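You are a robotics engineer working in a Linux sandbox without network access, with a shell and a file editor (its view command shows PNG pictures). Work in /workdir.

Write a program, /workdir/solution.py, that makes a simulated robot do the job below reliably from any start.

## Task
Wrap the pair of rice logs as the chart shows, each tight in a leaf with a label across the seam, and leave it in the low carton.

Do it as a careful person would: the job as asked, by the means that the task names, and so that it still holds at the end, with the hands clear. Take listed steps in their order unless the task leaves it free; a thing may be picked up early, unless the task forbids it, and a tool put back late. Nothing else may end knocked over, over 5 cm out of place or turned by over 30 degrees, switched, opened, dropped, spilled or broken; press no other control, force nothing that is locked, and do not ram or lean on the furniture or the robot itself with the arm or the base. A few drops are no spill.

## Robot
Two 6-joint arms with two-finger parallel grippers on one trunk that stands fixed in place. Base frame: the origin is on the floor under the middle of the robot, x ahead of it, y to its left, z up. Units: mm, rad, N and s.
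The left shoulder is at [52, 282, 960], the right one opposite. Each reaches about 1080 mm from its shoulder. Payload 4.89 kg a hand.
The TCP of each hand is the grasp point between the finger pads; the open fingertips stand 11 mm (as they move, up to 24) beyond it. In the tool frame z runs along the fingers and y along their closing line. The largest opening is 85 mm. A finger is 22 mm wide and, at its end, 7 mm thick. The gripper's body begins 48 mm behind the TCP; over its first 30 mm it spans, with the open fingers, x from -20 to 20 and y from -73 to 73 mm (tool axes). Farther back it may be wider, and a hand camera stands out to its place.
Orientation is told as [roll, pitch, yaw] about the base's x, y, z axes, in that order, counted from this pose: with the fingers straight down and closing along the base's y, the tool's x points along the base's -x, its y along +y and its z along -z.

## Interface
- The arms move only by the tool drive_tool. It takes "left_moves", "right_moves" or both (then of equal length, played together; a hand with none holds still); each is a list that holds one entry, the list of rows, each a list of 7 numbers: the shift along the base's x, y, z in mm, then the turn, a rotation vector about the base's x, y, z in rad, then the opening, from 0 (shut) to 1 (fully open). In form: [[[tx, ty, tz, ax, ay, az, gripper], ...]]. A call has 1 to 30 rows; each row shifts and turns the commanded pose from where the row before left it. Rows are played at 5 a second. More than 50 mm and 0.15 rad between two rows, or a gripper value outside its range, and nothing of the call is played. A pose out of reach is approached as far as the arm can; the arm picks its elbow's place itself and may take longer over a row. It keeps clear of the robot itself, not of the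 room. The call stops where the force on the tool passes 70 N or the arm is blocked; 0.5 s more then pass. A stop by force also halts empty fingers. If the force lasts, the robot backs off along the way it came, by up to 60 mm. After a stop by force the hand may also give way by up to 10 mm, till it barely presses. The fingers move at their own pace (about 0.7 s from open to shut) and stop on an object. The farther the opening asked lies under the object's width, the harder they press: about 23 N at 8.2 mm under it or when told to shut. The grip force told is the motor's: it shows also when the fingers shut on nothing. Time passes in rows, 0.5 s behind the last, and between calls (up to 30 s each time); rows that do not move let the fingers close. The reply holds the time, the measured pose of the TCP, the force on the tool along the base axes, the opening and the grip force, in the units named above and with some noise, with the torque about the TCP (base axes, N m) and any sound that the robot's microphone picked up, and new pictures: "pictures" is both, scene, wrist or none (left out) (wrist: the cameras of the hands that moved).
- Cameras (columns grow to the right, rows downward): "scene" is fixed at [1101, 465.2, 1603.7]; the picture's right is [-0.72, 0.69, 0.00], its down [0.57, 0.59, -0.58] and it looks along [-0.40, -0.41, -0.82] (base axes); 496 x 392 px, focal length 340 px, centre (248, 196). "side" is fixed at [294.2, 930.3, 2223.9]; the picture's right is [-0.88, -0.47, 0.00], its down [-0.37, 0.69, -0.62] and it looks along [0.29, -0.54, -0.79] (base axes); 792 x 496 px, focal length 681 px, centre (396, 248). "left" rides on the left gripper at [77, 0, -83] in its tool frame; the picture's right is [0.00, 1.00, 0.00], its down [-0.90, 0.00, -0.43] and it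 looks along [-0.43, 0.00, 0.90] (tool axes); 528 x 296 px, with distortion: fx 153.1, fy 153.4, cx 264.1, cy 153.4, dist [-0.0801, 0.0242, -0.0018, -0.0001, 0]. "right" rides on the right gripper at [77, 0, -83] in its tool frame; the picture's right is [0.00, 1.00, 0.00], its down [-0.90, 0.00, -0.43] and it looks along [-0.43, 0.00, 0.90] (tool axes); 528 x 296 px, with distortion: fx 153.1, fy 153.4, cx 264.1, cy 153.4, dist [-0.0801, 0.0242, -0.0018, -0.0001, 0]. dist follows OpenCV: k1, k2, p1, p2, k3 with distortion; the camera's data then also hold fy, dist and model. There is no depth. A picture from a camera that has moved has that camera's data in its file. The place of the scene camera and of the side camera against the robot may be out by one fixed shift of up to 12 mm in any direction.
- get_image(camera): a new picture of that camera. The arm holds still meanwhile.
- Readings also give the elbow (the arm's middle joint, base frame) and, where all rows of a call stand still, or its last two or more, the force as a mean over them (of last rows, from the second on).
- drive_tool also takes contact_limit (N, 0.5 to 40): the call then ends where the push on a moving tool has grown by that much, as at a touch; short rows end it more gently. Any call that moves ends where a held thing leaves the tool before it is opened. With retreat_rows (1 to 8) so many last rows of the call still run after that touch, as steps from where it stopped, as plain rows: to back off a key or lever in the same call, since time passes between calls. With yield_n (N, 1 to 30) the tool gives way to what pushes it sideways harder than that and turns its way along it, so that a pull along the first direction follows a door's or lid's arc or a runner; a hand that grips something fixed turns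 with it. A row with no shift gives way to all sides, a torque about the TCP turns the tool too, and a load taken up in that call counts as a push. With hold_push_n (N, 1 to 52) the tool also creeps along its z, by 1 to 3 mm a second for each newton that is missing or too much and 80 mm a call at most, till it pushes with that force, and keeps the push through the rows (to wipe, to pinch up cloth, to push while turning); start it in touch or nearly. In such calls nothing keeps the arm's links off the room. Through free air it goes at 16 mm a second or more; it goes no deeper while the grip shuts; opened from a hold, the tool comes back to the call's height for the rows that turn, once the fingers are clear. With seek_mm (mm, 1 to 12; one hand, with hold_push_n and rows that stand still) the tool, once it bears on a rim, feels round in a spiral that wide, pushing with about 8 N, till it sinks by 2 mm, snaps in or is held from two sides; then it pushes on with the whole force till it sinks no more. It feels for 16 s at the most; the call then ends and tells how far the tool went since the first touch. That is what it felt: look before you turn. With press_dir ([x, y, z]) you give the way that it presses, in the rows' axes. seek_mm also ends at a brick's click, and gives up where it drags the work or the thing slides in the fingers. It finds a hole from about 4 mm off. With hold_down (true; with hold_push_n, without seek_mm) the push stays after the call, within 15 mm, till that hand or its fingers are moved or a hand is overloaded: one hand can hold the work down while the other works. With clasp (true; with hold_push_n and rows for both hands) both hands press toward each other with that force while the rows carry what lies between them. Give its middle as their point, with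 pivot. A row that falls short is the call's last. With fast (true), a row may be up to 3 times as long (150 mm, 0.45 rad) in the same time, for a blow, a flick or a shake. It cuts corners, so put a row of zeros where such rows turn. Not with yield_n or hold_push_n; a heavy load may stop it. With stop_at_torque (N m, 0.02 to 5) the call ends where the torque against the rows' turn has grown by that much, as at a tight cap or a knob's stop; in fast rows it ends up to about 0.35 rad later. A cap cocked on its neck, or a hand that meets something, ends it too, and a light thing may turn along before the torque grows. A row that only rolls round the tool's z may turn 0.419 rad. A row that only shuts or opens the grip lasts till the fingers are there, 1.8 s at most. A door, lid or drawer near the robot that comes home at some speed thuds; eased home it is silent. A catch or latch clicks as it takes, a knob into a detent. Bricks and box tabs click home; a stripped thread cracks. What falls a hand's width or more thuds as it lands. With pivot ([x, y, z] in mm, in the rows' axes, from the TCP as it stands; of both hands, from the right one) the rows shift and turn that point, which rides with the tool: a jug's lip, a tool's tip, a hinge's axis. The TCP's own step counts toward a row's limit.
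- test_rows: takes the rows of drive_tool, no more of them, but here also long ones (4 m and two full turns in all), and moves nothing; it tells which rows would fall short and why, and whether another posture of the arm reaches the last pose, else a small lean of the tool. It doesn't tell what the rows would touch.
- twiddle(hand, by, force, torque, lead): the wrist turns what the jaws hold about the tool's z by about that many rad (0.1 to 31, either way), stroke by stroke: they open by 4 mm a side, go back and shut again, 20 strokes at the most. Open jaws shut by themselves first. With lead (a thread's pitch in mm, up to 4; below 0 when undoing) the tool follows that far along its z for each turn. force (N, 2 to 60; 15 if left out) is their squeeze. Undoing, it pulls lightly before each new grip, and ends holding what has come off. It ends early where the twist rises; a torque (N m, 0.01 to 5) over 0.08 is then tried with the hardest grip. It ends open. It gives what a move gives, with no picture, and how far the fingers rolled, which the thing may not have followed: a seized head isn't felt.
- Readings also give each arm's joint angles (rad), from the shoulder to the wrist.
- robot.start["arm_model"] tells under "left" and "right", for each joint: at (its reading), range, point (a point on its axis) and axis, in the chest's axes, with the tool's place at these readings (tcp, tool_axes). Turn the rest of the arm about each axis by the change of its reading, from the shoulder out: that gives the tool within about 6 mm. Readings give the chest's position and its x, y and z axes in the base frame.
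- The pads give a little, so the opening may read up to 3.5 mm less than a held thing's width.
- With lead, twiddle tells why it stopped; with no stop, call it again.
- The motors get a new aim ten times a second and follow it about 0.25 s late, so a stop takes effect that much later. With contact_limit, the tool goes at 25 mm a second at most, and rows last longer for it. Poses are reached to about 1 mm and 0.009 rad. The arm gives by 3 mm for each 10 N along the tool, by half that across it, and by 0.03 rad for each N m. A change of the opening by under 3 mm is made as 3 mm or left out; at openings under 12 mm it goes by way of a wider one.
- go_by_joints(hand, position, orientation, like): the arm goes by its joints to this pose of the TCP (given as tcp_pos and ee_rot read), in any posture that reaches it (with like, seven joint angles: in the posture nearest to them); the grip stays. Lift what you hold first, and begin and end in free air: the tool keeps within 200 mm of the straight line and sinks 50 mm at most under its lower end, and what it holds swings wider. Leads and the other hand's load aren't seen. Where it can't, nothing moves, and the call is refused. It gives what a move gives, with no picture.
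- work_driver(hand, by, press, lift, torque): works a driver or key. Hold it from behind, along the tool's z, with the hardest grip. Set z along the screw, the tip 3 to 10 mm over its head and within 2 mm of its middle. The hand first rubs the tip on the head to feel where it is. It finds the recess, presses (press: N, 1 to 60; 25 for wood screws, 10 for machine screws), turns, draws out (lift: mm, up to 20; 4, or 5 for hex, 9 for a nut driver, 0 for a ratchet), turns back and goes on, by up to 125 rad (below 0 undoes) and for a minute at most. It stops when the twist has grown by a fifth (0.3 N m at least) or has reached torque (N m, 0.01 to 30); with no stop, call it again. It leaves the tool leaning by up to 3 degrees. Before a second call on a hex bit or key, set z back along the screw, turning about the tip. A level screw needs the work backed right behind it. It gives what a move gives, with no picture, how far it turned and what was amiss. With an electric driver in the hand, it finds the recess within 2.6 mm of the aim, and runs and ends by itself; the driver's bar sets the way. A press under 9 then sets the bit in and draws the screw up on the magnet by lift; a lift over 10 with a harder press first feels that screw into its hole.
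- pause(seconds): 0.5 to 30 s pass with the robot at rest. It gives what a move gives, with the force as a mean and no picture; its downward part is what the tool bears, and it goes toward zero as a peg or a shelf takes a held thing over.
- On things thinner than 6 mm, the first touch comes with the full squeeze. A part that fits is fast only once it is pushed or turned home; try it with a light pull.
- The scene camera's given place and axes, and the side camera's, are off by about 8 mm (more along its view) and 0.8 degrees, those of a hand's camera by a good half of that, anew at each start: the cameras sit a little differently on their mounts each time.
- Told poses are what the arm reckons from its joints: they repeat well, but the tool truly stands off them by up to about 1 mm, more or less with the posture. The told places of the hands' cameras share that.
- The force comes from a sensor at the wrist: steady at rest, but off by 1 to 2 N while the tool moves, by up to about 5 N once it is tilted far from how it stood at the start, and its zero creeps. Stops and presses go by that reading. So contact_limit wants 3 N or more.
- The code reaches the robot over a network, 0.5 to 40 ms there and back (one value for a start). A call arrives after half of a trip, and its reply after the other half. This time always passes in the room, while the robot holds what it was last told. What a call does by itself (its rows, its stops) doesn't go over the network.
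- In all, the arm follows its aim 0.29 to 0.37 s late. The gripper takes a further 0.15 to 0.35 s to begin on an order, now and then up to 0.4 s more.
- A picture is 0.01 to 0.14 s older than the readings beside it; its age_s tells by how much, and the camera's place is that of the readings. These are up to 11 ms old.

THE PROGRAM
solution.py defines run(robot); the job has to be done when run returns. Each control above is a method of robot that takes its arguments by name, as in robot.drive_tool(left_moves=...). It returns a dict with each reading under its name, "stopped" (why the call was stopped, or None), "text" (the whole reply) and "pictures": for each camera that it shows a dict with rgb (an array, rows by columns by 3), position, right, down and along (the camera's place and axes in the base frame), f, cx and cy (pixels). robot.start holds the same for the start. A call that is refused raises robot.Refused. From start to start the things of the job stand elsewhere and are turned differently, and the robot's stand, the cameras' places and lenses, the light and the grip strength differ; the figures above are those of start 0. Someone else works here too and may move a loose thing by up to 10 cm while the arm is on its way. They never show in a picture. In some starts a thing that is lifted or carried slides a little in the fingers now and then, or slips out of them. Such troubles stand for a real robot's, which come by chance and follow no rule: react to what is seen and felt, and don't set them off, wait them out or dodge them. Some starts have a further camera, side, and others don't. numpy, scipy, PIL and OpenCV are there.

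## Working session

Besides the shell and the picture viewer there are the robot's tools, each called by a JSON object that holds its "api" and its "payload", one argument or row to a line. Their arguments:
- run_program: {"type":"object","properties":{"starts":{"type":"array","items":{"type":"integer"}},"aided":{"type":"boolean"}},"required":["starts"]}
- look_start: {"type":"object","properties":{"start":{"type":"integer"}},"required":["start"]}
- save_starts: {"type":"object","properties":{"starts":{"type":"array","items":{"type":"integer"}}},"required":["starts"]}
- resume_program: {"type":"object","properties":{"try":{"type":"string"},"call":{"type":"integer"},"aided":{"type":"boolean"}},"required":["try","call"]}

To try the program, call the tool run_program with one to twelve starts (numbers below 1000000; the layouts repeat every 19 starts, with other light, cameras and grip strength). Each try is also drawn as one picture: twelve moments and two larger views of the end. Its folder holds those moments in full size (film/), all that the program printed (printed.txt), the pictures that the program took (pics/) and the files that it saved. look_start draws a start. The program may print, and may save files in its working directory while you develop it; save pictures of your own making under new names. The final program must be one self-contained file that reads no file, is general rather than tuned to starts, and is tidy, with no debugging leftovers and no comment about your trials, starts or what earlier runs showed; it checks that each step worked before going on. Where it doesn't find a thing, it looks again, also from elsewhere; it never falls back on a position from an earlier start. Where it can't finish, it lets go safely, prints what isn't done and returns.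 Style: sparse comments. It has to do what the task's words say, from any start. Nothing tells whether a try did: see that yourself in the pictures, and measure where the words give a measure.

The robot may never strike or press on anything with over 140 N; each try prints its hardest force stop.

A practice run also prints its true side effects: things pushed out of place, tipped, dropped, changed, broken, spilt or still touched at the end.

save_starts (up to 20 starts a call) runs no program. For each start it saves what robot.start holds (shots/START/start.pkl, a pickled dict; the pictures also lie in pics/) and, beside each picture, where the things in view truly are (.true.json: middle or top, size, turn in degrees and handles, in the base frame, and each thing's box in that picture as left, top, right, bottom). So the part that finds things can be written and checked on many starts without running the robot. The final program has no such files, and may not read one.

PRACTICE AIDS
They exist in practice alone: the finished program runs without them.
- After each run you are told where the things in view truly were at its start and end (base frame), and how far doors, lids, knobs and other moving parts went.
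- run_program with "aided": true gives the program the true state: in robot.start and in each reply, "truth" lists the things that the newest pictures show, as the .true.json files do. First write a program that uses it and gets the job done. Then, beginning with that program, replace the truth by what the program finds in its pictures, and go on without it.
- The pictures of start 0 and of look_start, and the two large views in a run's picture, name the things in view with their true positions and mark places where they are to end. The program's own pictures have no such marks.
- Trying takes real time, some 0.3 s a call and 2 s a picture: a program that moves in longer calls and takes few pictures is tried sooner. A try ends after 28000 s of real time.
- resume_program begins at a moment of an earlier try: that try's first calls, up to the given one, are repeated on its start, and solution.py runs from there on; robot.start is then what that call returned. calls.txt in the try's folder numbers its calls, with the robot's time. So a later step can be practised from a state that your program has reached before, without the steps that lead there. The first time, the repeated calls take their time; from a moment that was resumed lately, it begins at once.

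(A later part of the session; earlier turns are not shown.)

View /workdir/tmp/a.png

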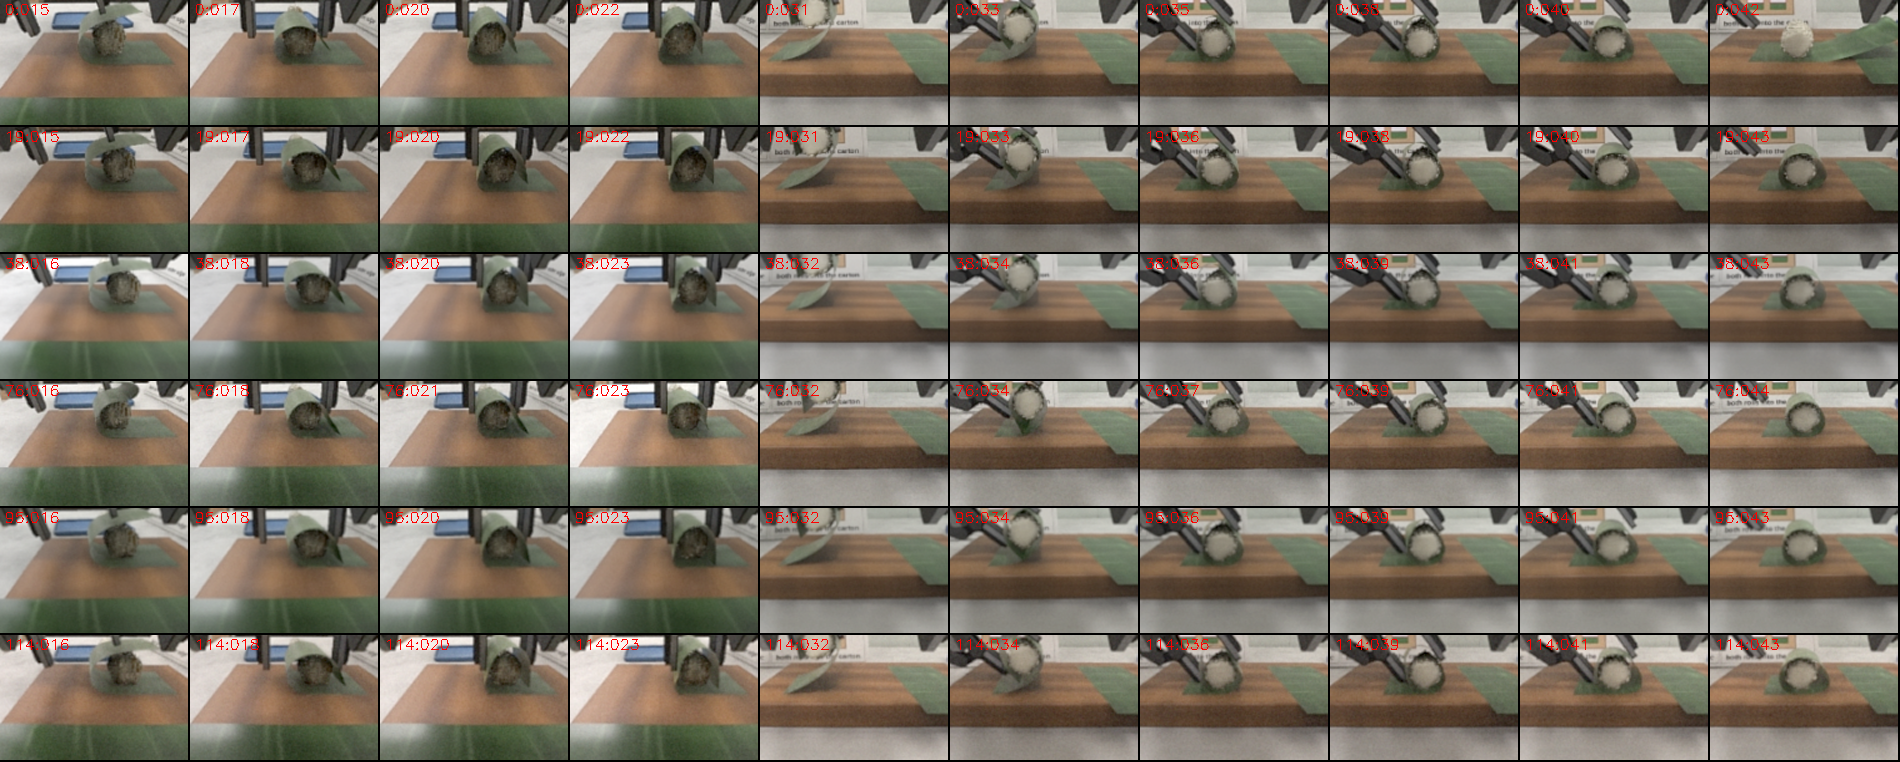

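```bash
cd /workdir; cat dev/base.py
```

```text
import numpy as np, cv2, time
from scipy.spatial.transform import Rotation as Rot

R0 = np.diag([-1.0, 1.0, -1.0])
UP = np.array([0.0, 0.0, 1.0])

def unit(v):
    v = np.asarray(v, float)
    return v / np.linalg.norm(v)

def rot(axis, angle):
    return Rot.from_rotvec(unit(axis) * angle).as_matrix()

def from_rpy(rpy):
    return Rot.from_euler('xyz', rpy).as_matrix() @ R0

def to_rpy(R):
    return Rot.from_matrix(R @ R0.T).as_euler('xyz')

def frame(z, x):
    z = unit(z); x = np.asarray(x, float)
    x = unit(x - z * (x @ z))
    return np.column_stack([x, np.cross(z, x), z])

class Arm:
    def __init__(self, robot, name):
        self.robot, self.name = robot, name
        self.last = robot.start
        self.sync(robot.start)
        self.grip = min(1.0, robot.start[name + '_gripper_width'] / 85.0)
    def sync(self, r):
        self.p = np.array(r[self.name + '_tcp_pos'], float)
        self.R = from_rpy(r[self.name + '_ee_rot'])
    def get(self, key, r=None):
        return np.array((r or self.last)[self.name + '_' + key], float)
    def rows(self, way, step=45.0, turn=0.14):
        p, R, g = self.p, self.R, self.grip
        out = []
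        for w in way:
            q = p if w[0] is None else np.asarray(w[0], float)
            S = R if w[1] is None else w[1]
            g = g if len(w) < 3 or w[2] is None else w[2]
            d = q - p
            a = Rot.from_matrix(S @ R.T).as_rotvec()
            n = max(1, int(np.ceil(max(np.linalg.norm(d) / step, np.linalg.norm(a) / turn) - 1e-9)))
            out += [[*(d / n), *(a / n), g]] * n
            p, R = q, S
        return [[float(v) for v in row] for row in out], p, R, g
    def path(self, way, step=45.0, turn=0.14, **kw):
        rows, p, R, g = self.rows(way, step, turn)
        pics = kw.pop('pictures', None)
        for i in range(0, len(rows), 30):
            k = dict(kw)
            if pics and i + 30 >= len(rows):
                k['pictures'] = pics
            r = self.last = self.robot.drive_tool(**{self.name + '_moves': [rows[i:i + 30]]}, **k)
            if r['stopped']:
                print('STOP', self.name, r['stopped'])
                self.sync(r); self.grip = g
                return r
        self.p, self.R, self.grip = p, R, g
        e = np.linalg.norm(self.get('tcp_pos') - p)
        if e > 4:
            print('SHORT', self.name, p.round(1), self.get('tcp_pos'))
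        return r
    def go(self, p=None, R=None, g=None, **kw):
        return self.path([(p, R, g)], **kw)
    def pic(self):
        return self.robot.get_image(camera=self.name)['pictures'][self.name]

CAM_P = np.array([77.0, 0.0, -83.0])
CAM_R = np.array([[0, 1.0, 0], [-0.9025, 0, -0.4307], [-0.4307, 0, 0.9025]]).T

def view_pose(eye, target, down):
    z = unit(np.asarray(target, float) - eye)
    d = unit(np.asarray(down, float) - z * (np.asarray(down, float) @ z))
    C = np.column_stack([np.cross(d, z), d, z])
    R = C @ CAM_R.T
    U, _, V = np.linalg.svd(R); R = U @ V
    return np.asarray(eye, float) - R @ CAM_P, R

def truth(r, name):
    return [t for t in r.get('truth', []) if name in t['name'] and 'centre' in t]

def show(a, tag='', r=None):
    r = r or a.last
    print(tag, 't', r['t'], 'p', a.get('tcp_pos', r), 'F', a.get('ft_force', r), 'w', a.get('gripper_width', r), 'gf', a.get('gripper_force', r), r.get('stopped') or '')

def dump(robot, cam, names=('leaf', 'log', 'label')):
    r = robot.get_image(camera=cam)
    for n in names:
        for t in truth(r, n):
            print('   ', {k: v for k, v in t.items() if k not in ('box', 'corners')})
    return r

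def tip_len(w):
    return 11 + np.sqrt(57.5 ** 2 - (w / 2 - 5.5) ** 2) - 44

class Leaf:
    """u: along the leaf away from the robot, v: to the left, origin: middle of near edge, on the board's top."""
    def __init__(self, t):
        c = np.array(t['own_corners'])
        self.u = unit((c[0] + c[3] - c[1] - c[2]) * [1, 1, 0])
        self.v = np.cross(UP, self.u)
        self.o = (c[1] + c[2]) / 2; self.o[2] = 765.0
        self.yaw = np.arctan2(self.u[1], self.u[0])
    def P(self, a, b=0.0, h=0.0):
        return self.o + a * self.u + b * self.v + h * UP
    def loc(self, p):
        d = np.asarray(p) - self.o
        return np.array([d @ self.u, d @ self.v, d[2]]).round(1)
    def Rp(self, tilt, side=1):
        """closing along u; tilt (deg) > 0: fingers point away from the robot; side: camera on +v or -v"""
        t = np.radians(tilt)
        return frame(self.u * np.sin(t) - UP * np.cos(t), self.v * side)
    def Re(self, tilt=0):
        t = np.radians(tilt)
        return frame(self.u * np.sin(t) - UP * np.cos(t), -self.u - UP * 0.01)

def at_tip(p, R, w=0):
    return np.asarray(p, float) - R[:, 2] * tip_len(w)

def report(robot, cam, lf, tag=''):
    r = robot.get_image(camera=cam)
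    s = ''
    for t in truth(r, 'leaf'):
        if abs(lf.loc(t['centre'])[1]) < 55:
            s += ' leaf ' + ' '.join(str(lf.loc(c)) for c in t['own_corners']) + ' top %.0f' % (t['top_z'] - 765)
    for t in truth(r, 'log'):
        if abs(lf.loc(t['centre'])[1]) < 55:
            s += ' log %s yaw %.0f' % (lf.loc(t['centre']), t['yaw'] - np.degrees(lf.yaw))
    for t in truth(r, 'label'):
        if 'own_corners' in t and abs(lf.loc(t['centre'])[1]) < 55:
            s += ' label ' + ' '.join(str(lf.loc(c)) for c in t['own_corners'])
    print(tag, s)
    return r

class Label:
    def __init__(self, t):
        c = np.array(t['own_corners'])
        self.top = (c[0] + c[1]) / 2
        self.d = unit((c[2] + c[3]) / 2 - self.top)
        self.w = unit(np.cross(UP, self.d))
        self.n = np.cross(self.d, self.w)

def labels(robot, cam, tag=''):
    r = robot.get_image(camera=cam)
    print(tag, [t['own_corners'] for t in truth(r, 'sticky label')])

def finger(lf, a, h, t, w, b=0.0, side=1, lean=0.0, which=1):
    """Pose that puts the inner tip edge of the finger on the +u side (which=1), -u side (-1) or the middle (0) at (a, b, h)."""
    R = rot(lf.v, -np.radians(t)) @ rot(lf.u, -np.radians(lean)) @ frame(-UP, lf.v * side)
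    fwd = R[:, 1] * side
    return lf.P(a, b, h) - R[:, 2] * tip_len(w) - fwd * which * w / 2, R, w / 85

def turned(pose, c, axis, ang):
    S = rot(axis, np.radians(ang))
    return c + S @ (pose[0] - c), S @ pose[1], None

def prelude(robot, s, watch=75):
    L, Rr = Arm(robot, 'left'), Arm(robot, 'right')
    lf = Leaf(max(truth(robot.start, 'leaf'), key=lambda t: t['centre'][1]))
    R = from_rpy([0, 0, np.radians(2)])
    L.path([([785, 368, 850], R, 70/85), ([785, 368, 790], R), ([785, 368, 769], R), (None, None)])
    L.go(g=55/85)
    L.path([([785, 368, 800], R), ([785, 368, 830], R), (lf.P(s + 1, 0, 60), lf.Re()), (lf.P(s + 1, 0, 35), None), (lf.P(s + 1, 0, 28), None), (lf.P(s + 1, 0, 25.5), None)])
    L.go(g=70/85)
    L.go(lf.P(s, 0, 100), step=30)
    z = lf.v * np.sin(0.75) - UP * np.cos(0.75)
    Ro = frame(z, -lf.v)
    Rr.path([(lf.P(70, -150, 150), Ro), (lf.P(watch, -85, 62), Ro)])
    return L, Rr, lf

LEAF0 = {'own_corners': [[879.0, 146.0, 765.0], [714.0, 159.0, 765.0], [709.0, 89.0, 765.0], [874.0, 77.0, 765.0]]}

def brief(robot, cam, lf, tag=''):
    r = robot.get_image(camera=cam)
    s = ''
    f = lambda c: '(%.0f %.0f %.0f)' % tuple(lf.loc(c))
    for t in truth(r, 'leaf'):
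        if abs(lf.loc(t['centre'])[1]) < 55:
            c = t['own_corners']
            s += ' in ' + f(c[1]) + f(c[2]) + ' out ' + f(c[0]) + f(c[3]) + ' top %.0f' % (t['top_z'] - 765)
    for t in truth(r, 'log'):
        if abs(lf.loc(t['centre'])[1]) < 55:
            s += ' log %s yaw %.0f %s' % (f(t['centre']), t['yaw'] - np.degrees(lf.yaw), np.array(t['foot_top_z']) - 765)
    for t in truth(r, 'sticky label'):
        if abs(lf.loc(t['centre'])[1]) < 55:
            s += ' label ' + ''.join(f(c) for c in t['own_corners'])
    print(tag, s)
    return r

def st(a):
    print('   t %.0f F %s w %.1f gf %.1f' % (a.last['t'], a.get('ft_force'), a.get('gripper_width'), a.get('gripper_force')), end=' ')

def reversed_frame(lf, a):
    """Frame whose u points toward the robot, origin at a."""
    import copy
    g = copy.copy(lf); g.o = lf.P(a); g.u = -lf.u; g.v = -lf.v; g.yaw = lf.yaw
    return g


def variant(robot):
    T = {0: [1101.0, 465.2, 1603.7], 1: [572.2, 588.9, 1599.6], 2: [487.0, 562.1, 1598.5], 3: [171.5, 569.1, 1359.6], 4: [406.0, 1185.1, 1736.6], 5: [502.5, -549.7, 1538.9], 6: [618.1, 624.0, 1579.1], 7: [219.9, 607.2, 1372.7], 8: [483.4, 508.7, 1632.8]}
    p = np.array(robot.start['pictures']['scene']['position'])
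    return min(T, key=lambda k: np.linalg.norm(p - T[k]))

def fold(L, lf, s, side=1, depth=16.5):
    f = lambda *a: finger(lf, *a, side=side)
    L.path([f(-30, 40, 45, 0)])
    L.path([f(-15, -12, 45, 0), f(3, -13, 45, 0), f(12, 3, 45, 0), f(28, 24, 40, 0), f(s - 55, 38, 30, 0)], step=12)
    L.go(g=39/85)
    L.path([f(s - 10, 39, 26, 39), f(s + 6, 37, 25, 39), f(s + 12, 35, 21, 39), f(s + 18.5, 27, 12, 39), f(s + 19.5, 19, 0, 39), f(s + 19.5, depth, 0, 39)], step=6, turn=0.08)
    L.go(g=33/85)

def side_frame(lf, a, b):
    """Frame whose u points to the left, origin at (a, b)."""
    import copy
    g = copy.copy(lf); g.o = lf.P(a, b); g.u = lf.v; g.v = -lf.u; g.yaw = lf.yaw + np.pi / 2
    return g

def hold(g, x, up, phi, w=34.7, deep=0.5, b=0.0):
    """Fingers across the log whose middle is at x, `up` over its rest; phi: rolled toward +u."""
    f = np.radians(phi)
    return finger(g, x - deep * np.sin(f), 17.0 + up - deep * np.cos(f), -phi, w, b=b, which=0)[:2]

def rolled(g, x0, phi, press=0.6, deep=0.5):
    f = np.radians(phi)
    return hold(g, x0 + 18.4 * f, 18.8 * (np.cos(f - np.pi / 8) - np.cos(np.pi / 8)) - press, phi, deep=deep)

def let_go(L, g):
    L.go(g=42 / 85)
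    p = L.p + 3 * UP
    q = p + 14 * g.u + 7 * UP
    L.path([(p + g.u, None), (q, None), (q - 25 * L.R[:, 2], None)], step=6)

def short(robot, cam, g, tag=''):
    r = robot.get_image(camera=cam)
    s = ''
    f = lambda c: '(%.0f %.0f %.0f)' % tuple(g.loc(c))
    near = lambda name: sorted(truth(r, name), key=lambda t: np.linalg.norm(np.array(t['centre']) - g.o))[:1]
    for t in near('leaf'):
        c = t['own_corners']
        s += ' in ' + f(c[1]) + f(c[2]) + ' out ' + f(c[0]) + f(c[3]) + ' top %.0f' % (t['top_z'] - 765)
    for t in near('log'):
        s += ' log %s yaw %.0f box %.0f' % (f(t['centre']), (t['yaw'] - np.degrees(g.yaw) + 90) % 180 - 90, t['foot_top_z'][1] - t['foot_top_z'][0])
    for t in near('sticky label'):
        if np.linalg.norm(np.array(t['centre']) - g.o) < 150:
            s += ' label ' + ''.join(f(c) for c in t['own_corners'])
    print(tag, s)
    return r

def roll_frame(o, deg):
    import copy
    g = Leaf(LEAF0)
    g.o = np.array(o, float); g.yaw = np.radians(deg)
    g.u = np.array([np.cos(g.yaw), np.sin(g.yaw), 0]); g.v = np.cross(UP, g.u)
    return g

def grasp(g, x, up, phi, w=35.0, deep=0.5, b=0.0, side=-1):
    f = np.radians(phi)
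    return finger(g, x - deep * np.sin(f), 17.3 + up - deep * np.cos(f), -phi, w, b=b, which=0, side=side)[:2]

def back(pose, d):
    return pose[0] - d * pose[1][:, 2], pose[1]

def take(L, g, x, phi, shut=33.5, b=0.0):
    p = grasp(g, x, 0, phi, b=b)
    L.path([(*back(p, 45), 46 / 85), back(p, 15), p, p], step=15)
    L.go(g=shut / 85)

def roll(L, g, x, p0, p1, b=0.0, up=0.0):
    n = int(np.ceil(abs(p1 - p0) / 8))
    L.path([grasp(g, x + 18.2 * np.radians(p - p0), up, p, b=b) for p in np.linspace(p0, p1, n + 1)[1:]], turn=0.149)
    return x + 18.2 * np.radians(p1 - p0)

def leave(L):
    L.go(g=45 / 85)
    L.go(L.p - 45 * L.R[:, 2], step=15)

def free(L, g):
    L.go(g=42 / 85)
    p = L.p + 3 * UP
    q = p + 14 * g.u + 7 * UP
    L.path([(p + g.u, None), (q, None), (q - 25 * L.R[:, 2], None)], step=6)

def prelude2(robot, s):
    L, Rr = Arm(robot, 'left'), Arm(robot, 'right')
    lf = Leaf(max(truth(robot.start, 'leaf'), key=lambda t: t['centre'][1]))
    R = from_rpy([0, 0, np.radians(2)])
    L.path([([785, 368, 850], R, 70/85), ([785, 368, 790], R), ([785, 368, 769], R), (None, None)])
    L.go(g=55/85)
    L.path([([785, 368, 800], R), ([785, 368, 830], R), (lf.P(s + 1, 0, 60), lf.Re()), (lf.P(s + 1, 0, 35), None), (lf.P(s + 1, 0, 28), None), (lf.P(s + 1, 0, 25.5), None)])
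    L.go(g=70/85)
    L.go(lf.P(s, 0, 100), step=30)
    return L, Rr, lf

def tuck(L, lf, g, high=7, swing=48):
    L.path([(L.p + 30 * UP + 10 * lf.u, None), (L.p + 90 * UP + 10 * lf.u, None)], step=15)
    L.path([grasp(g, 85, 90, 0)], turn=0.149)
    L.path([grasp(g, x, h, 0) for x, h in ((85, 72), (62, 66), (44, 58), (27, 44), (15, 28), (6, 15), (0, high))], step=8)
    L.path([grasp(g, 0, high, swing)], turn=0.1)
    L.path([grasp(g, -3, 2.7, 45), grasp(g, -5, -0.5, 43)], step=2)
    L.path([grasp(g, -22, -0.5, 43)], step=3)
    free(L, g)
    return -16.0

def fetch(Rr, lb, on=7):
    R = frame(lb.d, lb.w)
    Rr.path([(at_tip(lb.top - 60 * lb.d, R), R, 20 / 85), (at_tip(lb.top - 15 * lb.d, R), R), (at_tip(lb.top + on * lb.d, R), R)])
    Rr.go(g=0)
    Rr.path([(Rr.p + 4 * (8 * lb.n + 3 * lb.d), None), (Rr.p + 4 * (8 * lb.n + 3 * lb.d) + 25 * lb.n, None)], step=8)

def label_pose(g, x, h, tilt=55):
    """Closed fingertips at (x, h), pointing against the rolling direction, glue up."""
    return finger(g, x, h, -tilt, 0, which=0, side=1)[:2]

def swing_round(A, pose, way=1):
    """Waypoints that turn the tool about the vertical the given way round."""
    x0, x1 = A.R[:, 0], pose[1][:, 0]
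    a = (np.arctan2(x1[1], x1[0]) - np.arctan2(x0[1], x0[0])) * way % (2 * np.pi) * way
    mid = frame(-UP, rot(UP, a / 2) @ x0)
    return [((A.p + pose[0]) / 2, mid), pose]

import builtins
def print(*a, **k):
    with open('log.txt', 'a') as f:
        builtins.print(*a, **k, file=f)

def place(L, xy, lf, s):
    R = from_rpy([0, 0, np.radians(2)])
    L.path([(L.p + 40 * UP, None), ([*xy, 870], R, 70/85), ([*xy, 790], R), ([*xy, 769], R), (None, None)])
    L.go(g=55/85)
    L.path([([*xy, 800], R), ([*xy, 830], R), (lf.P(s + 1, 0, 60), lf.Re()), (lf.P(s + 1, 0, 35), None), (lf.P(s + 1, 0, 28), None), (lf.P(s + 1, 0, 25.5), None)])
    L.go(g=70/85)
    L.go(lf.P(s, 0, 100), step=30)

def push_off(L, g, x, w=40, to=5, side=-1):
    L.go(g=w / 85)
    way = []
    for psi in np.linspace(47, to, 7):
        r = 17.2 + 0.8 * (psi - to) / (47 - to)
        c = x + 18 * np.radians(47 - psi)
        way.append(finger(g, c - r * np.sin(np.radians(psi)), 17.5 + r * np.cos(np.radians(psi)), -43, w, which=-1, side=side))
    L.path(way, step=6)
    L.path([(L.p + 6 * UP, None), (L.p + 6 * UP - 35 * L.R[:, 2], None)], step=12)
    return c

def line(robot, cam, g, tag=''):
    r = robot.get_image(camera=cam)
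    f = lambda c, d: '(%.0f/%.0f h%.0f b%.0f)' % (g.loc(c)[0], g.loc(d)[0], (g.loc(c)[2] + g.loc(d)[2]) / 2, (g.loc(c)[1] + g.loc(d)[1]) / 2)
    near = lambda name: [t for t in sorted(truth(r, name), key=lambda t: np.linalg.norm(np.array(t['centre']) - g.P(20)))[:1] if np.linalg.norm(np.array(t['centre']) - g.o) < 150]
    s = ''
    for t in near('leaf'):
        c = t['own_corners']
        s += ' in' + f(c[1], c[2]) + ' out' + f(c[0], c[3]) + ' top %.0f' % (t['top_z'] - 765)
    for t in near('log'):
        s += ' log(%.0f %.0f h%.0f)' % tuple(g.loc(t['centre'])) + ' box %.0f' % (t['foot_top_z'][1] - t['foot_top_z'][0])
    for t in near('sticky label'):
        c = t['own_corners']
        s += ' label' + f(c[0], c[1]) + f(c[2], c[3])
    print('%-8s' % tag, s)
    return r

def st(a):
    print('[Fz%.0f w%.1f g%.0f]' % (a.get('ft_force')[2], a.get('gripper_width'), a.get('gripper_force')), end=' ')

def strength(L):
    L.go(g=0); f = float(L.get('gripper_force'))
    L.slope = f / 8.2
    print('full grip', f)

def place(L, xy, lf, s):
    R = from_rpy([0, 0, np.radians(2)])
    L.path([(L.p + 40 * UP, None), ([*xy, 870], R, 70/85), ([*xy, 790], R), ([*xy, 769], R), (None, None)])
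    L.go(g=(56.8 - 4.5 / L.slope - 1) / 85); st(L)
    L.path([([*xy, 800], R), ([*xy, 830], R), (lf.P(s + 1, 0, 60), lf.Re()), (lf.P(s + 1, 0, 35), None), (lf.P(s + 1, 0, 28), None), (lf.P(s + 1, 0, 25.5), None)]); st(L)
    L.go(g=70/85)
    L.go(lf.P(s, 0, 100), step=30)

def fold(L, lf, s, t=45, deep=-1.5, side=-1):
    f = lambda *a: finger(lf, *a, side=side)
    L.path([f(-30, 40, 45, 0)])
    L.path([f(-15, -12, 45, 0), f(3, -13, 45, 0), f(12, 3, 45, 0), f(28, 24, 40, 0), f(s - 55, 38, 30, 0)], step=12)
    L.go(g=39/85)
    c, n = np.cos(np.radians(t)), np.sin(np.radians(t))
    L.path([f(s - 10, 40, 28, 39), f(s + 1, 39, 36, 39), f(s + 8, 37.5, t - 3, 39), f(s + 21 * c + deep * n, 17 + 21 * n - deep * c, t, 39)], step=6, turn=0.08)
    L.go(g=(35 - 5.5 / L.slope) / 85)

def place(L, xy, lf, s):
    R = from_rpy([0, 0, np.radians(2)])
    L.path([(L.p + 40 * UP, None), ([*xy, 870], R, 70/85), ([*xy, 790], R), ([*xy, 769], R), (None, None)])
    L.go(g=54 / 85); st(L)
    L.path([([*xy, 800], R), ([*xy, 830], R), (lf.P(s + 1, 0, 60), lf.Re()), (lf.P(s + 1, 0, 35), None), (lf.P(s + 1, 0, 28), None), (lf.P(s + 1, 0, 25.5), None)]); st(L)
    L.go(g=70/85)
    L.go(lf.P(s, 0, 100), step=30)

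def watch_side(Rr, lf, a):
    z = lf.v * np.sin(0.75) - UP * np.cos(0.75)
    Ro = frame(z, -lf.v)
    Rr.path([(lf.P(70, -150, 150), Ro), (lf.P(a, -85, 62), Ro)])

def watch_near(Rr, lf):
    z = lf.u * np.sin(0.8) - UP * np.cos(0.8)
    Ro = frame(z, -lf.u)
    Rr.path([(lf.P(-40, -100, 120), Ro), (lf.P(-20, -25, 62), Ro)])

def place(L, xy, lf, s):
    R = from_rpy([0, 0, np.radians(2)])
    L.path([(L.p + 40 * UP, None), ([*xy, 870], R, 70/85), ([*xy, 830], R)])
    t = min(truth(L.robot.get_image(camera=L.name), 'log'), key=lambda t: np.linalg.norm(np.array(t['centre'][:2]) - xy))
    xy = t['centre'][:2]; R = from_rpy([0, 0, np.radians((t['yaw'] + 90) % 180 - 90)])
    L.path([([*xy, 810], R), ([*xy, 790], R), ([*xy, 769], R), (None, None)])
    L.go(g=54 / 85); st(L)
    L.path([([*xy, 800], R), ([*xy, 830], R), (lf.P(s + 1, 0, 60), lf.Re()), (lf.P(s + 1, 0, 35), None), (lf.P(s + 1, 0, 28), None), (lf.P(s + 1, 0, 25.5), None)]); st(L)
    L.go(g=70/85)
    L.go(lf.P(s, 0, 100), step=30)
```

```bash
cd /workdir; cat dev/e12.py; echo ------; cat dev/e16.py; echo -----; cat dev/kin.py; echo ----; cat dev/dry.py; echo ----; cat dev/lay.py; cat dev/out.sh; cat dev/prof.py; ls runs | tail -30
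```

```text
def run(robot):
    k = variant(robot)
    s = 103
    total, lap = {0: (105, 26), 1: (130, 24), 2: (105, 22), 4: (130, 28), 5: (115, 26), 6: (80, 30)}[k]
    print(total, lap)
    L, Rr, lf = prelude2(robot, s)
    lb = Label(min(truth(robot.start, 'sticky label'), key=lambda t: t['centre'][0]))
    fold(L, lf, s, side=-1); st(L)
    g = roll_frame(lf.P(80, 20), -105)
    x = tuck(L, lf, g); st(L)
    short(robot, 'left', g, 'tucked')
    for i in range(2):
        take(L, g, x, -30); st(L)
        x = roll(L, g, x, -30, -30 + total / 2); st(L)
        leave(L)
        short(robot, 'left', g, 'rolled %.0f' % x)
    fetch(Rr, lb)
    Rr.go(Rr.p + 80 * UP)
    take(L, g, x, -30); st(L)
    T = 52 - 18.2 * np.radians(total - 15)
    x0 = -20
    L.path([grasp(g, x, 20, -30), grasp(g, x0, 55, -45)], step=10)
    short(robot, 'left', g, 'lifted T %.0f' % T)
    tipx = x0 + T - lap + 55
    Rr.path(swing_round(Rr, label_pose(g, tipx + 60, 130)), turn=0.149)
    Rr.path([label_pose(g, tipx + 60, 60), label_pose(g, tipx + 40, 40), label_pose(g, tipx + 15, 15), label_pose(g, tipx, 7.5)], step=15); st(Rr)
    short(robot, 'right', g, 'label down')
    L.path([grasp(g, x0 + 13, 32, -45), grasp(g, x0 + 13, 25, -45)], step=5)
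    short(robot, 'right', g, 'touch')
    L.path([grasp(g, x0 + 8, 18, -45), grasp(g, x0 + 3, 9, -45), grasp(g, x0, 1, -45)], step=4); st(L)
    short(robot, 'right', g, 'down')
    x = roll(L, g, x0, -45, -20); st(L)
    short(robot, 'right', g, 'pinned')
    Rr.path([(Rr.p + 4 * UP, None)]); Rr.go(g=14 / 85); st(Rr)
    short(robot, 'right', g, 'opened')
    for i in range(4):
        Rr.path([(Rr.p + 5 * g.u + 2 * UP, None), (None, None), (None, None)], step=3); st(Rr)
        short(robot, 'right', g, 'pull')
    Rr.go(Rr.p + 60 * g.u + 40 * UP)
    x = roll(L, g, x, -20, 25); st(L)
    short(robot, 'right', g, 'over')
    leave(L)
    short(robot, 'left', g, 'free')
------
def run(robot):
    k = variant(robot)
    s = {0: 106, 1: 112, 2: 118, 4: 106, 5: 112, 6: 118}[k]
    deep = (0.5, 2.5)[k // 3 > 0]
    print('s', s, 'deep', deep)
    L, Rr = Arm(robot, 'left'), Arm(robot, 'right')
    lf = Leaf(max(truth(robot.start, 'leaf'), key=lambda t: t['centre'][1]))
    place(L, (785, 368), lf, s)
    watch_side(Rr, lf, 80)
    g = roll_frame(lf.P(s), np.degrees(lf.yaw))
    f = lambda *a: finger(lf, *a, side=1)
    L.path([f(-30, 40, 45, 0)])
    L.path([f(-15, -12, 45, 0), f(3, -13, 45, 0), f(12, 3, 45, 0), f(28, 24, 40, 0), f(s - 55, 38, 25, 0)], step=12)
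    W = 66
    L.path([f(s - 50, 39, 22, 20), f(s - 40, 40, 20, 43), f(s - 30, 40, 18, W), f(s - 10, 39, 18, W)], step=10)
    line(robot, 'right', g, 'over')
    L.path([f(s + 6, 37, 17, W), f(s + 13, 34.5, 15, W), f(s + 19.5, 27, 9, W), f(s + 21, 20, 3, W), f(s + 21, 17 - deep, 0, W)], step=6, turn=0.08)
    line(robot, 'right', g, 'down')
    L.path([f(s + 21 - (W - w) / 20, 17 - deep, 0, w) for w in np.linspace(W, 39, 7)[1:]])
    line(robot, 'right', g, 'narrow')
    L.go(g=33 / 85); st(L)
    line(robot, 'right', g, 'gripped')
    g = roll_frame(lf.P(75, -12), np.degrees(lf.yaw) + 90)
    G = lambda *a: grasp(g, *a, deep=deep, side=1)
    Rr.go(Rr.p - 60 * lf.v + 30 * UP)
    L.path([(L.p + 30 * UP + 10 * lf.u, None), (L.p + 90 * UP + 10 * lf.u, None)], step=15)
    L.path([G(85, 90, 0)], turn=0.149)
    watch_near(Rr, lf)
    line(robot, 'left', g, 'air')
    L.path([G(*w) for w in ((85, 72, 0), (62, 66, 0), (44, 58, 0), (27, 44, 3), (15, 30, 15))], step=8, turn=0.1)
    line(robot, 'right', g, 'laid')
    L.path([G(*w) for w in ((6, 20, 35), (0, 15, 52))], step=8, turn=0.1)
    line(robot, 'right', g, 'swung')
    low = 36 + (3 - deep) * 2.7
    L.path([G(-2, 8, 50), G(-4, 3.5, 45), G(-6, -0.5, low)], step=2)
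    line(robot, 'right', g, 'down')
    L.path([G(-22, -0.5, low)], step=3); st(L)
    line(robot, 'right', g, 'drawn')
    L.go(g=42 / 85)
    line(robot, 'right', g, 'opened')
    p = L.p + 3 * UP
    q = p + 14 * g.u + 7 * UP
    L.path([(p + g.u, None), (q, None), (q - 25 * L.R[:, 2], None)], step=6)
    line(robot, 'right', g, 'free')
-----
class Kin:
    def __init__(self, start, name):
        m = start['arm_model'][name]
        self.idx = [i for i, a in enumerate(m['axis']) if np.linalg.norm(a) > 0.5]
        C, o = np.array(start['chest axes']).T, np.array(start['chest position'])
        self.q0 = np.array(m['at'])[self.idx]
        self.lim = np.array(m['range'])[self.idx]
        self.pts = np.array(m['point'])[self.idx] @ C.T + o
        self.axes = np.array([unit(C @ m['axis'][i]) for i in self.idx])
        self.tcp = C @ m['tcp'] + o
        self.tool = Rot.from_matrix(C @ np.array(m['tool_axes']).T).as_matrix()
    def fk(self, q):
        R, t = np.eye(3), np.zeros(3)
        pts, axes = [], []
        for S, c, a in zip(Rot.from_rotvec(self.axes * (q - self.q0)[:, None]).as_matrix(), self.pts, self.axes):
            pts.append(R @ c + t); axes.append(R @ a)
            t = t + R @ (c - S @ c); R = R @ S
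        return R @ self.tcp + t, R @ self.tool, np.array(pts), np.array(axes)
    def ik(self, p, R, q=None):
        q = self.q0.copy() if q is None else q.copy()
        for _ in range(60):
            tp, tR, pts, axes = self.fk(q)
            e = np.r_[p - tp, 300 * Rot.from_matrix(R @ tR.T).as_rotvec()]
            if np.linalg.norm(e) < 0.3:
                return q
            J = np.vstack([np.cross(axes, tp - pts).T, 300 * axes.T])
            dq = J.T @ np.linalg.solve(J @ J.T + 50 * np.eye(6), e)
            q = np.clip(q + dq * min(1, 0.4 / np.abs(dq).max()), self.lim[:, 0], self.lim[:, 1])
        return None
----
# kinematic dry run of solution.py on a saved start
import sys, pickle, numpy as np, importlib.util
sys.path.insert(0, 'dev')
from lay import things
src = open('solution.py').read()
ns = {}; exec(src, ns); exec(open('dev/kin.py').read(), ns) if 'Kin' not in ns else None
Rot = ns['Rot']
class Fake:
    class Refused(Exception): pass
    def __init__(s, n):
        s.start = pickle.load(open(f'shots/{n}/start.pkl', 'rb')); s.start['truth'] = things(n)
        s.k = {a: ns['Kin'](s.start, a) for a in ('left', 'right')}
        s.q = {a: s.k[a].q0.copy() for a in s.k}
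        s.p = {a: np.array(s.start[a + '_tcp_pos'], float) for a in s.k}
        s.R = {a: ns['from_rpy'](s.start[a + '_ee_rot']) for a in s.k}
        s.t = 0; s.n = 0
    def reply(s):
        r = dict(s.start); r['stopped'] = None; r['t'] = s.t; r["truth"] = s.start["truth"]
        for a in s.k: r[a + '_tcp_pos'] = s.p[a]; r[a + '_ee_rot'] = ns['to_rpy'](s.R[a])
        return r
    def get_image(s, camera): return s.reply()
    def drive_tool(s, **kw):
        s.n += 1
        for a in s.k:
            for row in kw.get(a + '_moves', [[]])[0]:
                s.p[a] = s.p[a] + row[:3]; s.R[a] = Rot.from_rotvec(row[3:6]).as_matrix() @ s.R[a]; s.t += 0.2
                q = s.k[a].ik(s.p[a], s.R[a], s.q[a])
                if q is None: print('NOIK', s.n, a, s.p[a].round(), s.q[a].round(2))
                else: s.q[a] = q
            if a + '_moves' in kw and len(sys.argv) > 2: print(s.n, a, s.p[a].round(), s.q[a].round(2))
        s.t += 0.5
        return s.reply()
ns['run'](Fake(int(sys.argv[1])))
----
import json, glob, numpy as np
def things(n):
    T = {}
    for f in glob.glob(f'shots/{n}/pics/*.true.json'):
        for t in json.load(open(f))['things']:
            k = (t['name'], tuple(t.get('centre', t.get('top'))))
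            T[k] = t
    return list(T.values())
if __name__ == '__main__':
  for n in range(19):
    T = things(n)
    g = lambda s: [t for t in T if s in t['name'] and 'centre' in t]
    S = np.array([60, 420])
    lv = sorted(g('leaf'), key=lambda t: -t['centre'][1])
    c = np.array(lv[0]['own_corners']); u = (c[0] + c[3] - c[1] - c[2])[:2]; u /= np.linalg.norm(u)
    d = [np.linalg.norm(np.array(t['centre'][:2]) + 21 * u - S) for t in lv]
    f = lambda t: '(%4.0f %4.0f)' % tuple(t['centre'][:2])
    print('%2d' % n, '%3.0f' % np.degrees(np.arctan2(u[1], u[0])), 'leaves', *map(f, lv), 'd', np.round(d), 'carton', *[f(c) + str(c['yaw']) for c in g('carton')], 'labels', *map(f, g('sticky label')), 'logs', *map(f, g('log')), 'chart', *map(f, g('chart')))
#!/bin/bash
for d in $(ls -d runs/$1_start* | sort -V); do echo "== $d"; cat $d/printed.txt; cat $(find $d -name log.txt) </dev/null; done
import sys, cv2, glob, numpy as np
# prof.py run cam cols scale crop first count [starts] : side views turned upright
run, cam, cols, sc = sys.argv[1], sys.argv[2], int(sys.argv[3]), float(sys.argv[4])
c = list(map(int, sys.argv[5].split(',')))
a = int(sys.argv[6]) if len(sys.argv) > 6 else 1
n = int(sys.argv[7]) if len(sys.argv) > 7 else 99
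ds = sorted(glob.glob(f'runs/{run}_*'), key=lambda d: int(d.split('start')[-1].split('_')[0]))
if len(sys.argv) > 8: ds = [d for d in ds if d.split('start')[-1] in sys.argv[8].split(',')]
ims = []
for d in ds:
  for f in sorted(glob.glob(f'{d}/pics/*_{cam}.png'))[a:][:n]:
    im = cv2.imread(f)[c[1]:c[3], c[0]:c[2]][::-1, ::-1]
    im = (255 * (im / 255.) ** 0.7).astype(np.uint8)
    im = cv2.resize(im, None, fx=sc, fy=sc, interpolation=cv2.INTER_CUBIC)
    cv2.putText(im, d.split('start')[-1] + ':' + f.split('/')[-1][:3], (4, 14), 0, 0.5, (0, 0, 255), 1)
    ims.append(cv2.copyMakeBorder(im, 0, 2, 0, 2, 0))
  while len(ims) % cols: ims.append(np.zeros_like(ims[0]))
o = np.vstack([np.hstack(ims[i:i + cols]) for i in range(0, len(ims), cols)])
cv2.imwrite('tmp/a.png', o); print(o.shape)
014_start0
014_start114
014_start19
014_start38
014_start76
014_start95
015_start0
015_start114
015_start19
015_start38
015_start76
015_start95
016_start0
016_start114
016_start19
016_start38
016_start76
016_start95
017_start0
017_start114
017_start19
017_start38
017_start76
017_start95
018_start0
018_start114
018_start19
018_start38
018_start76
018_start95
```

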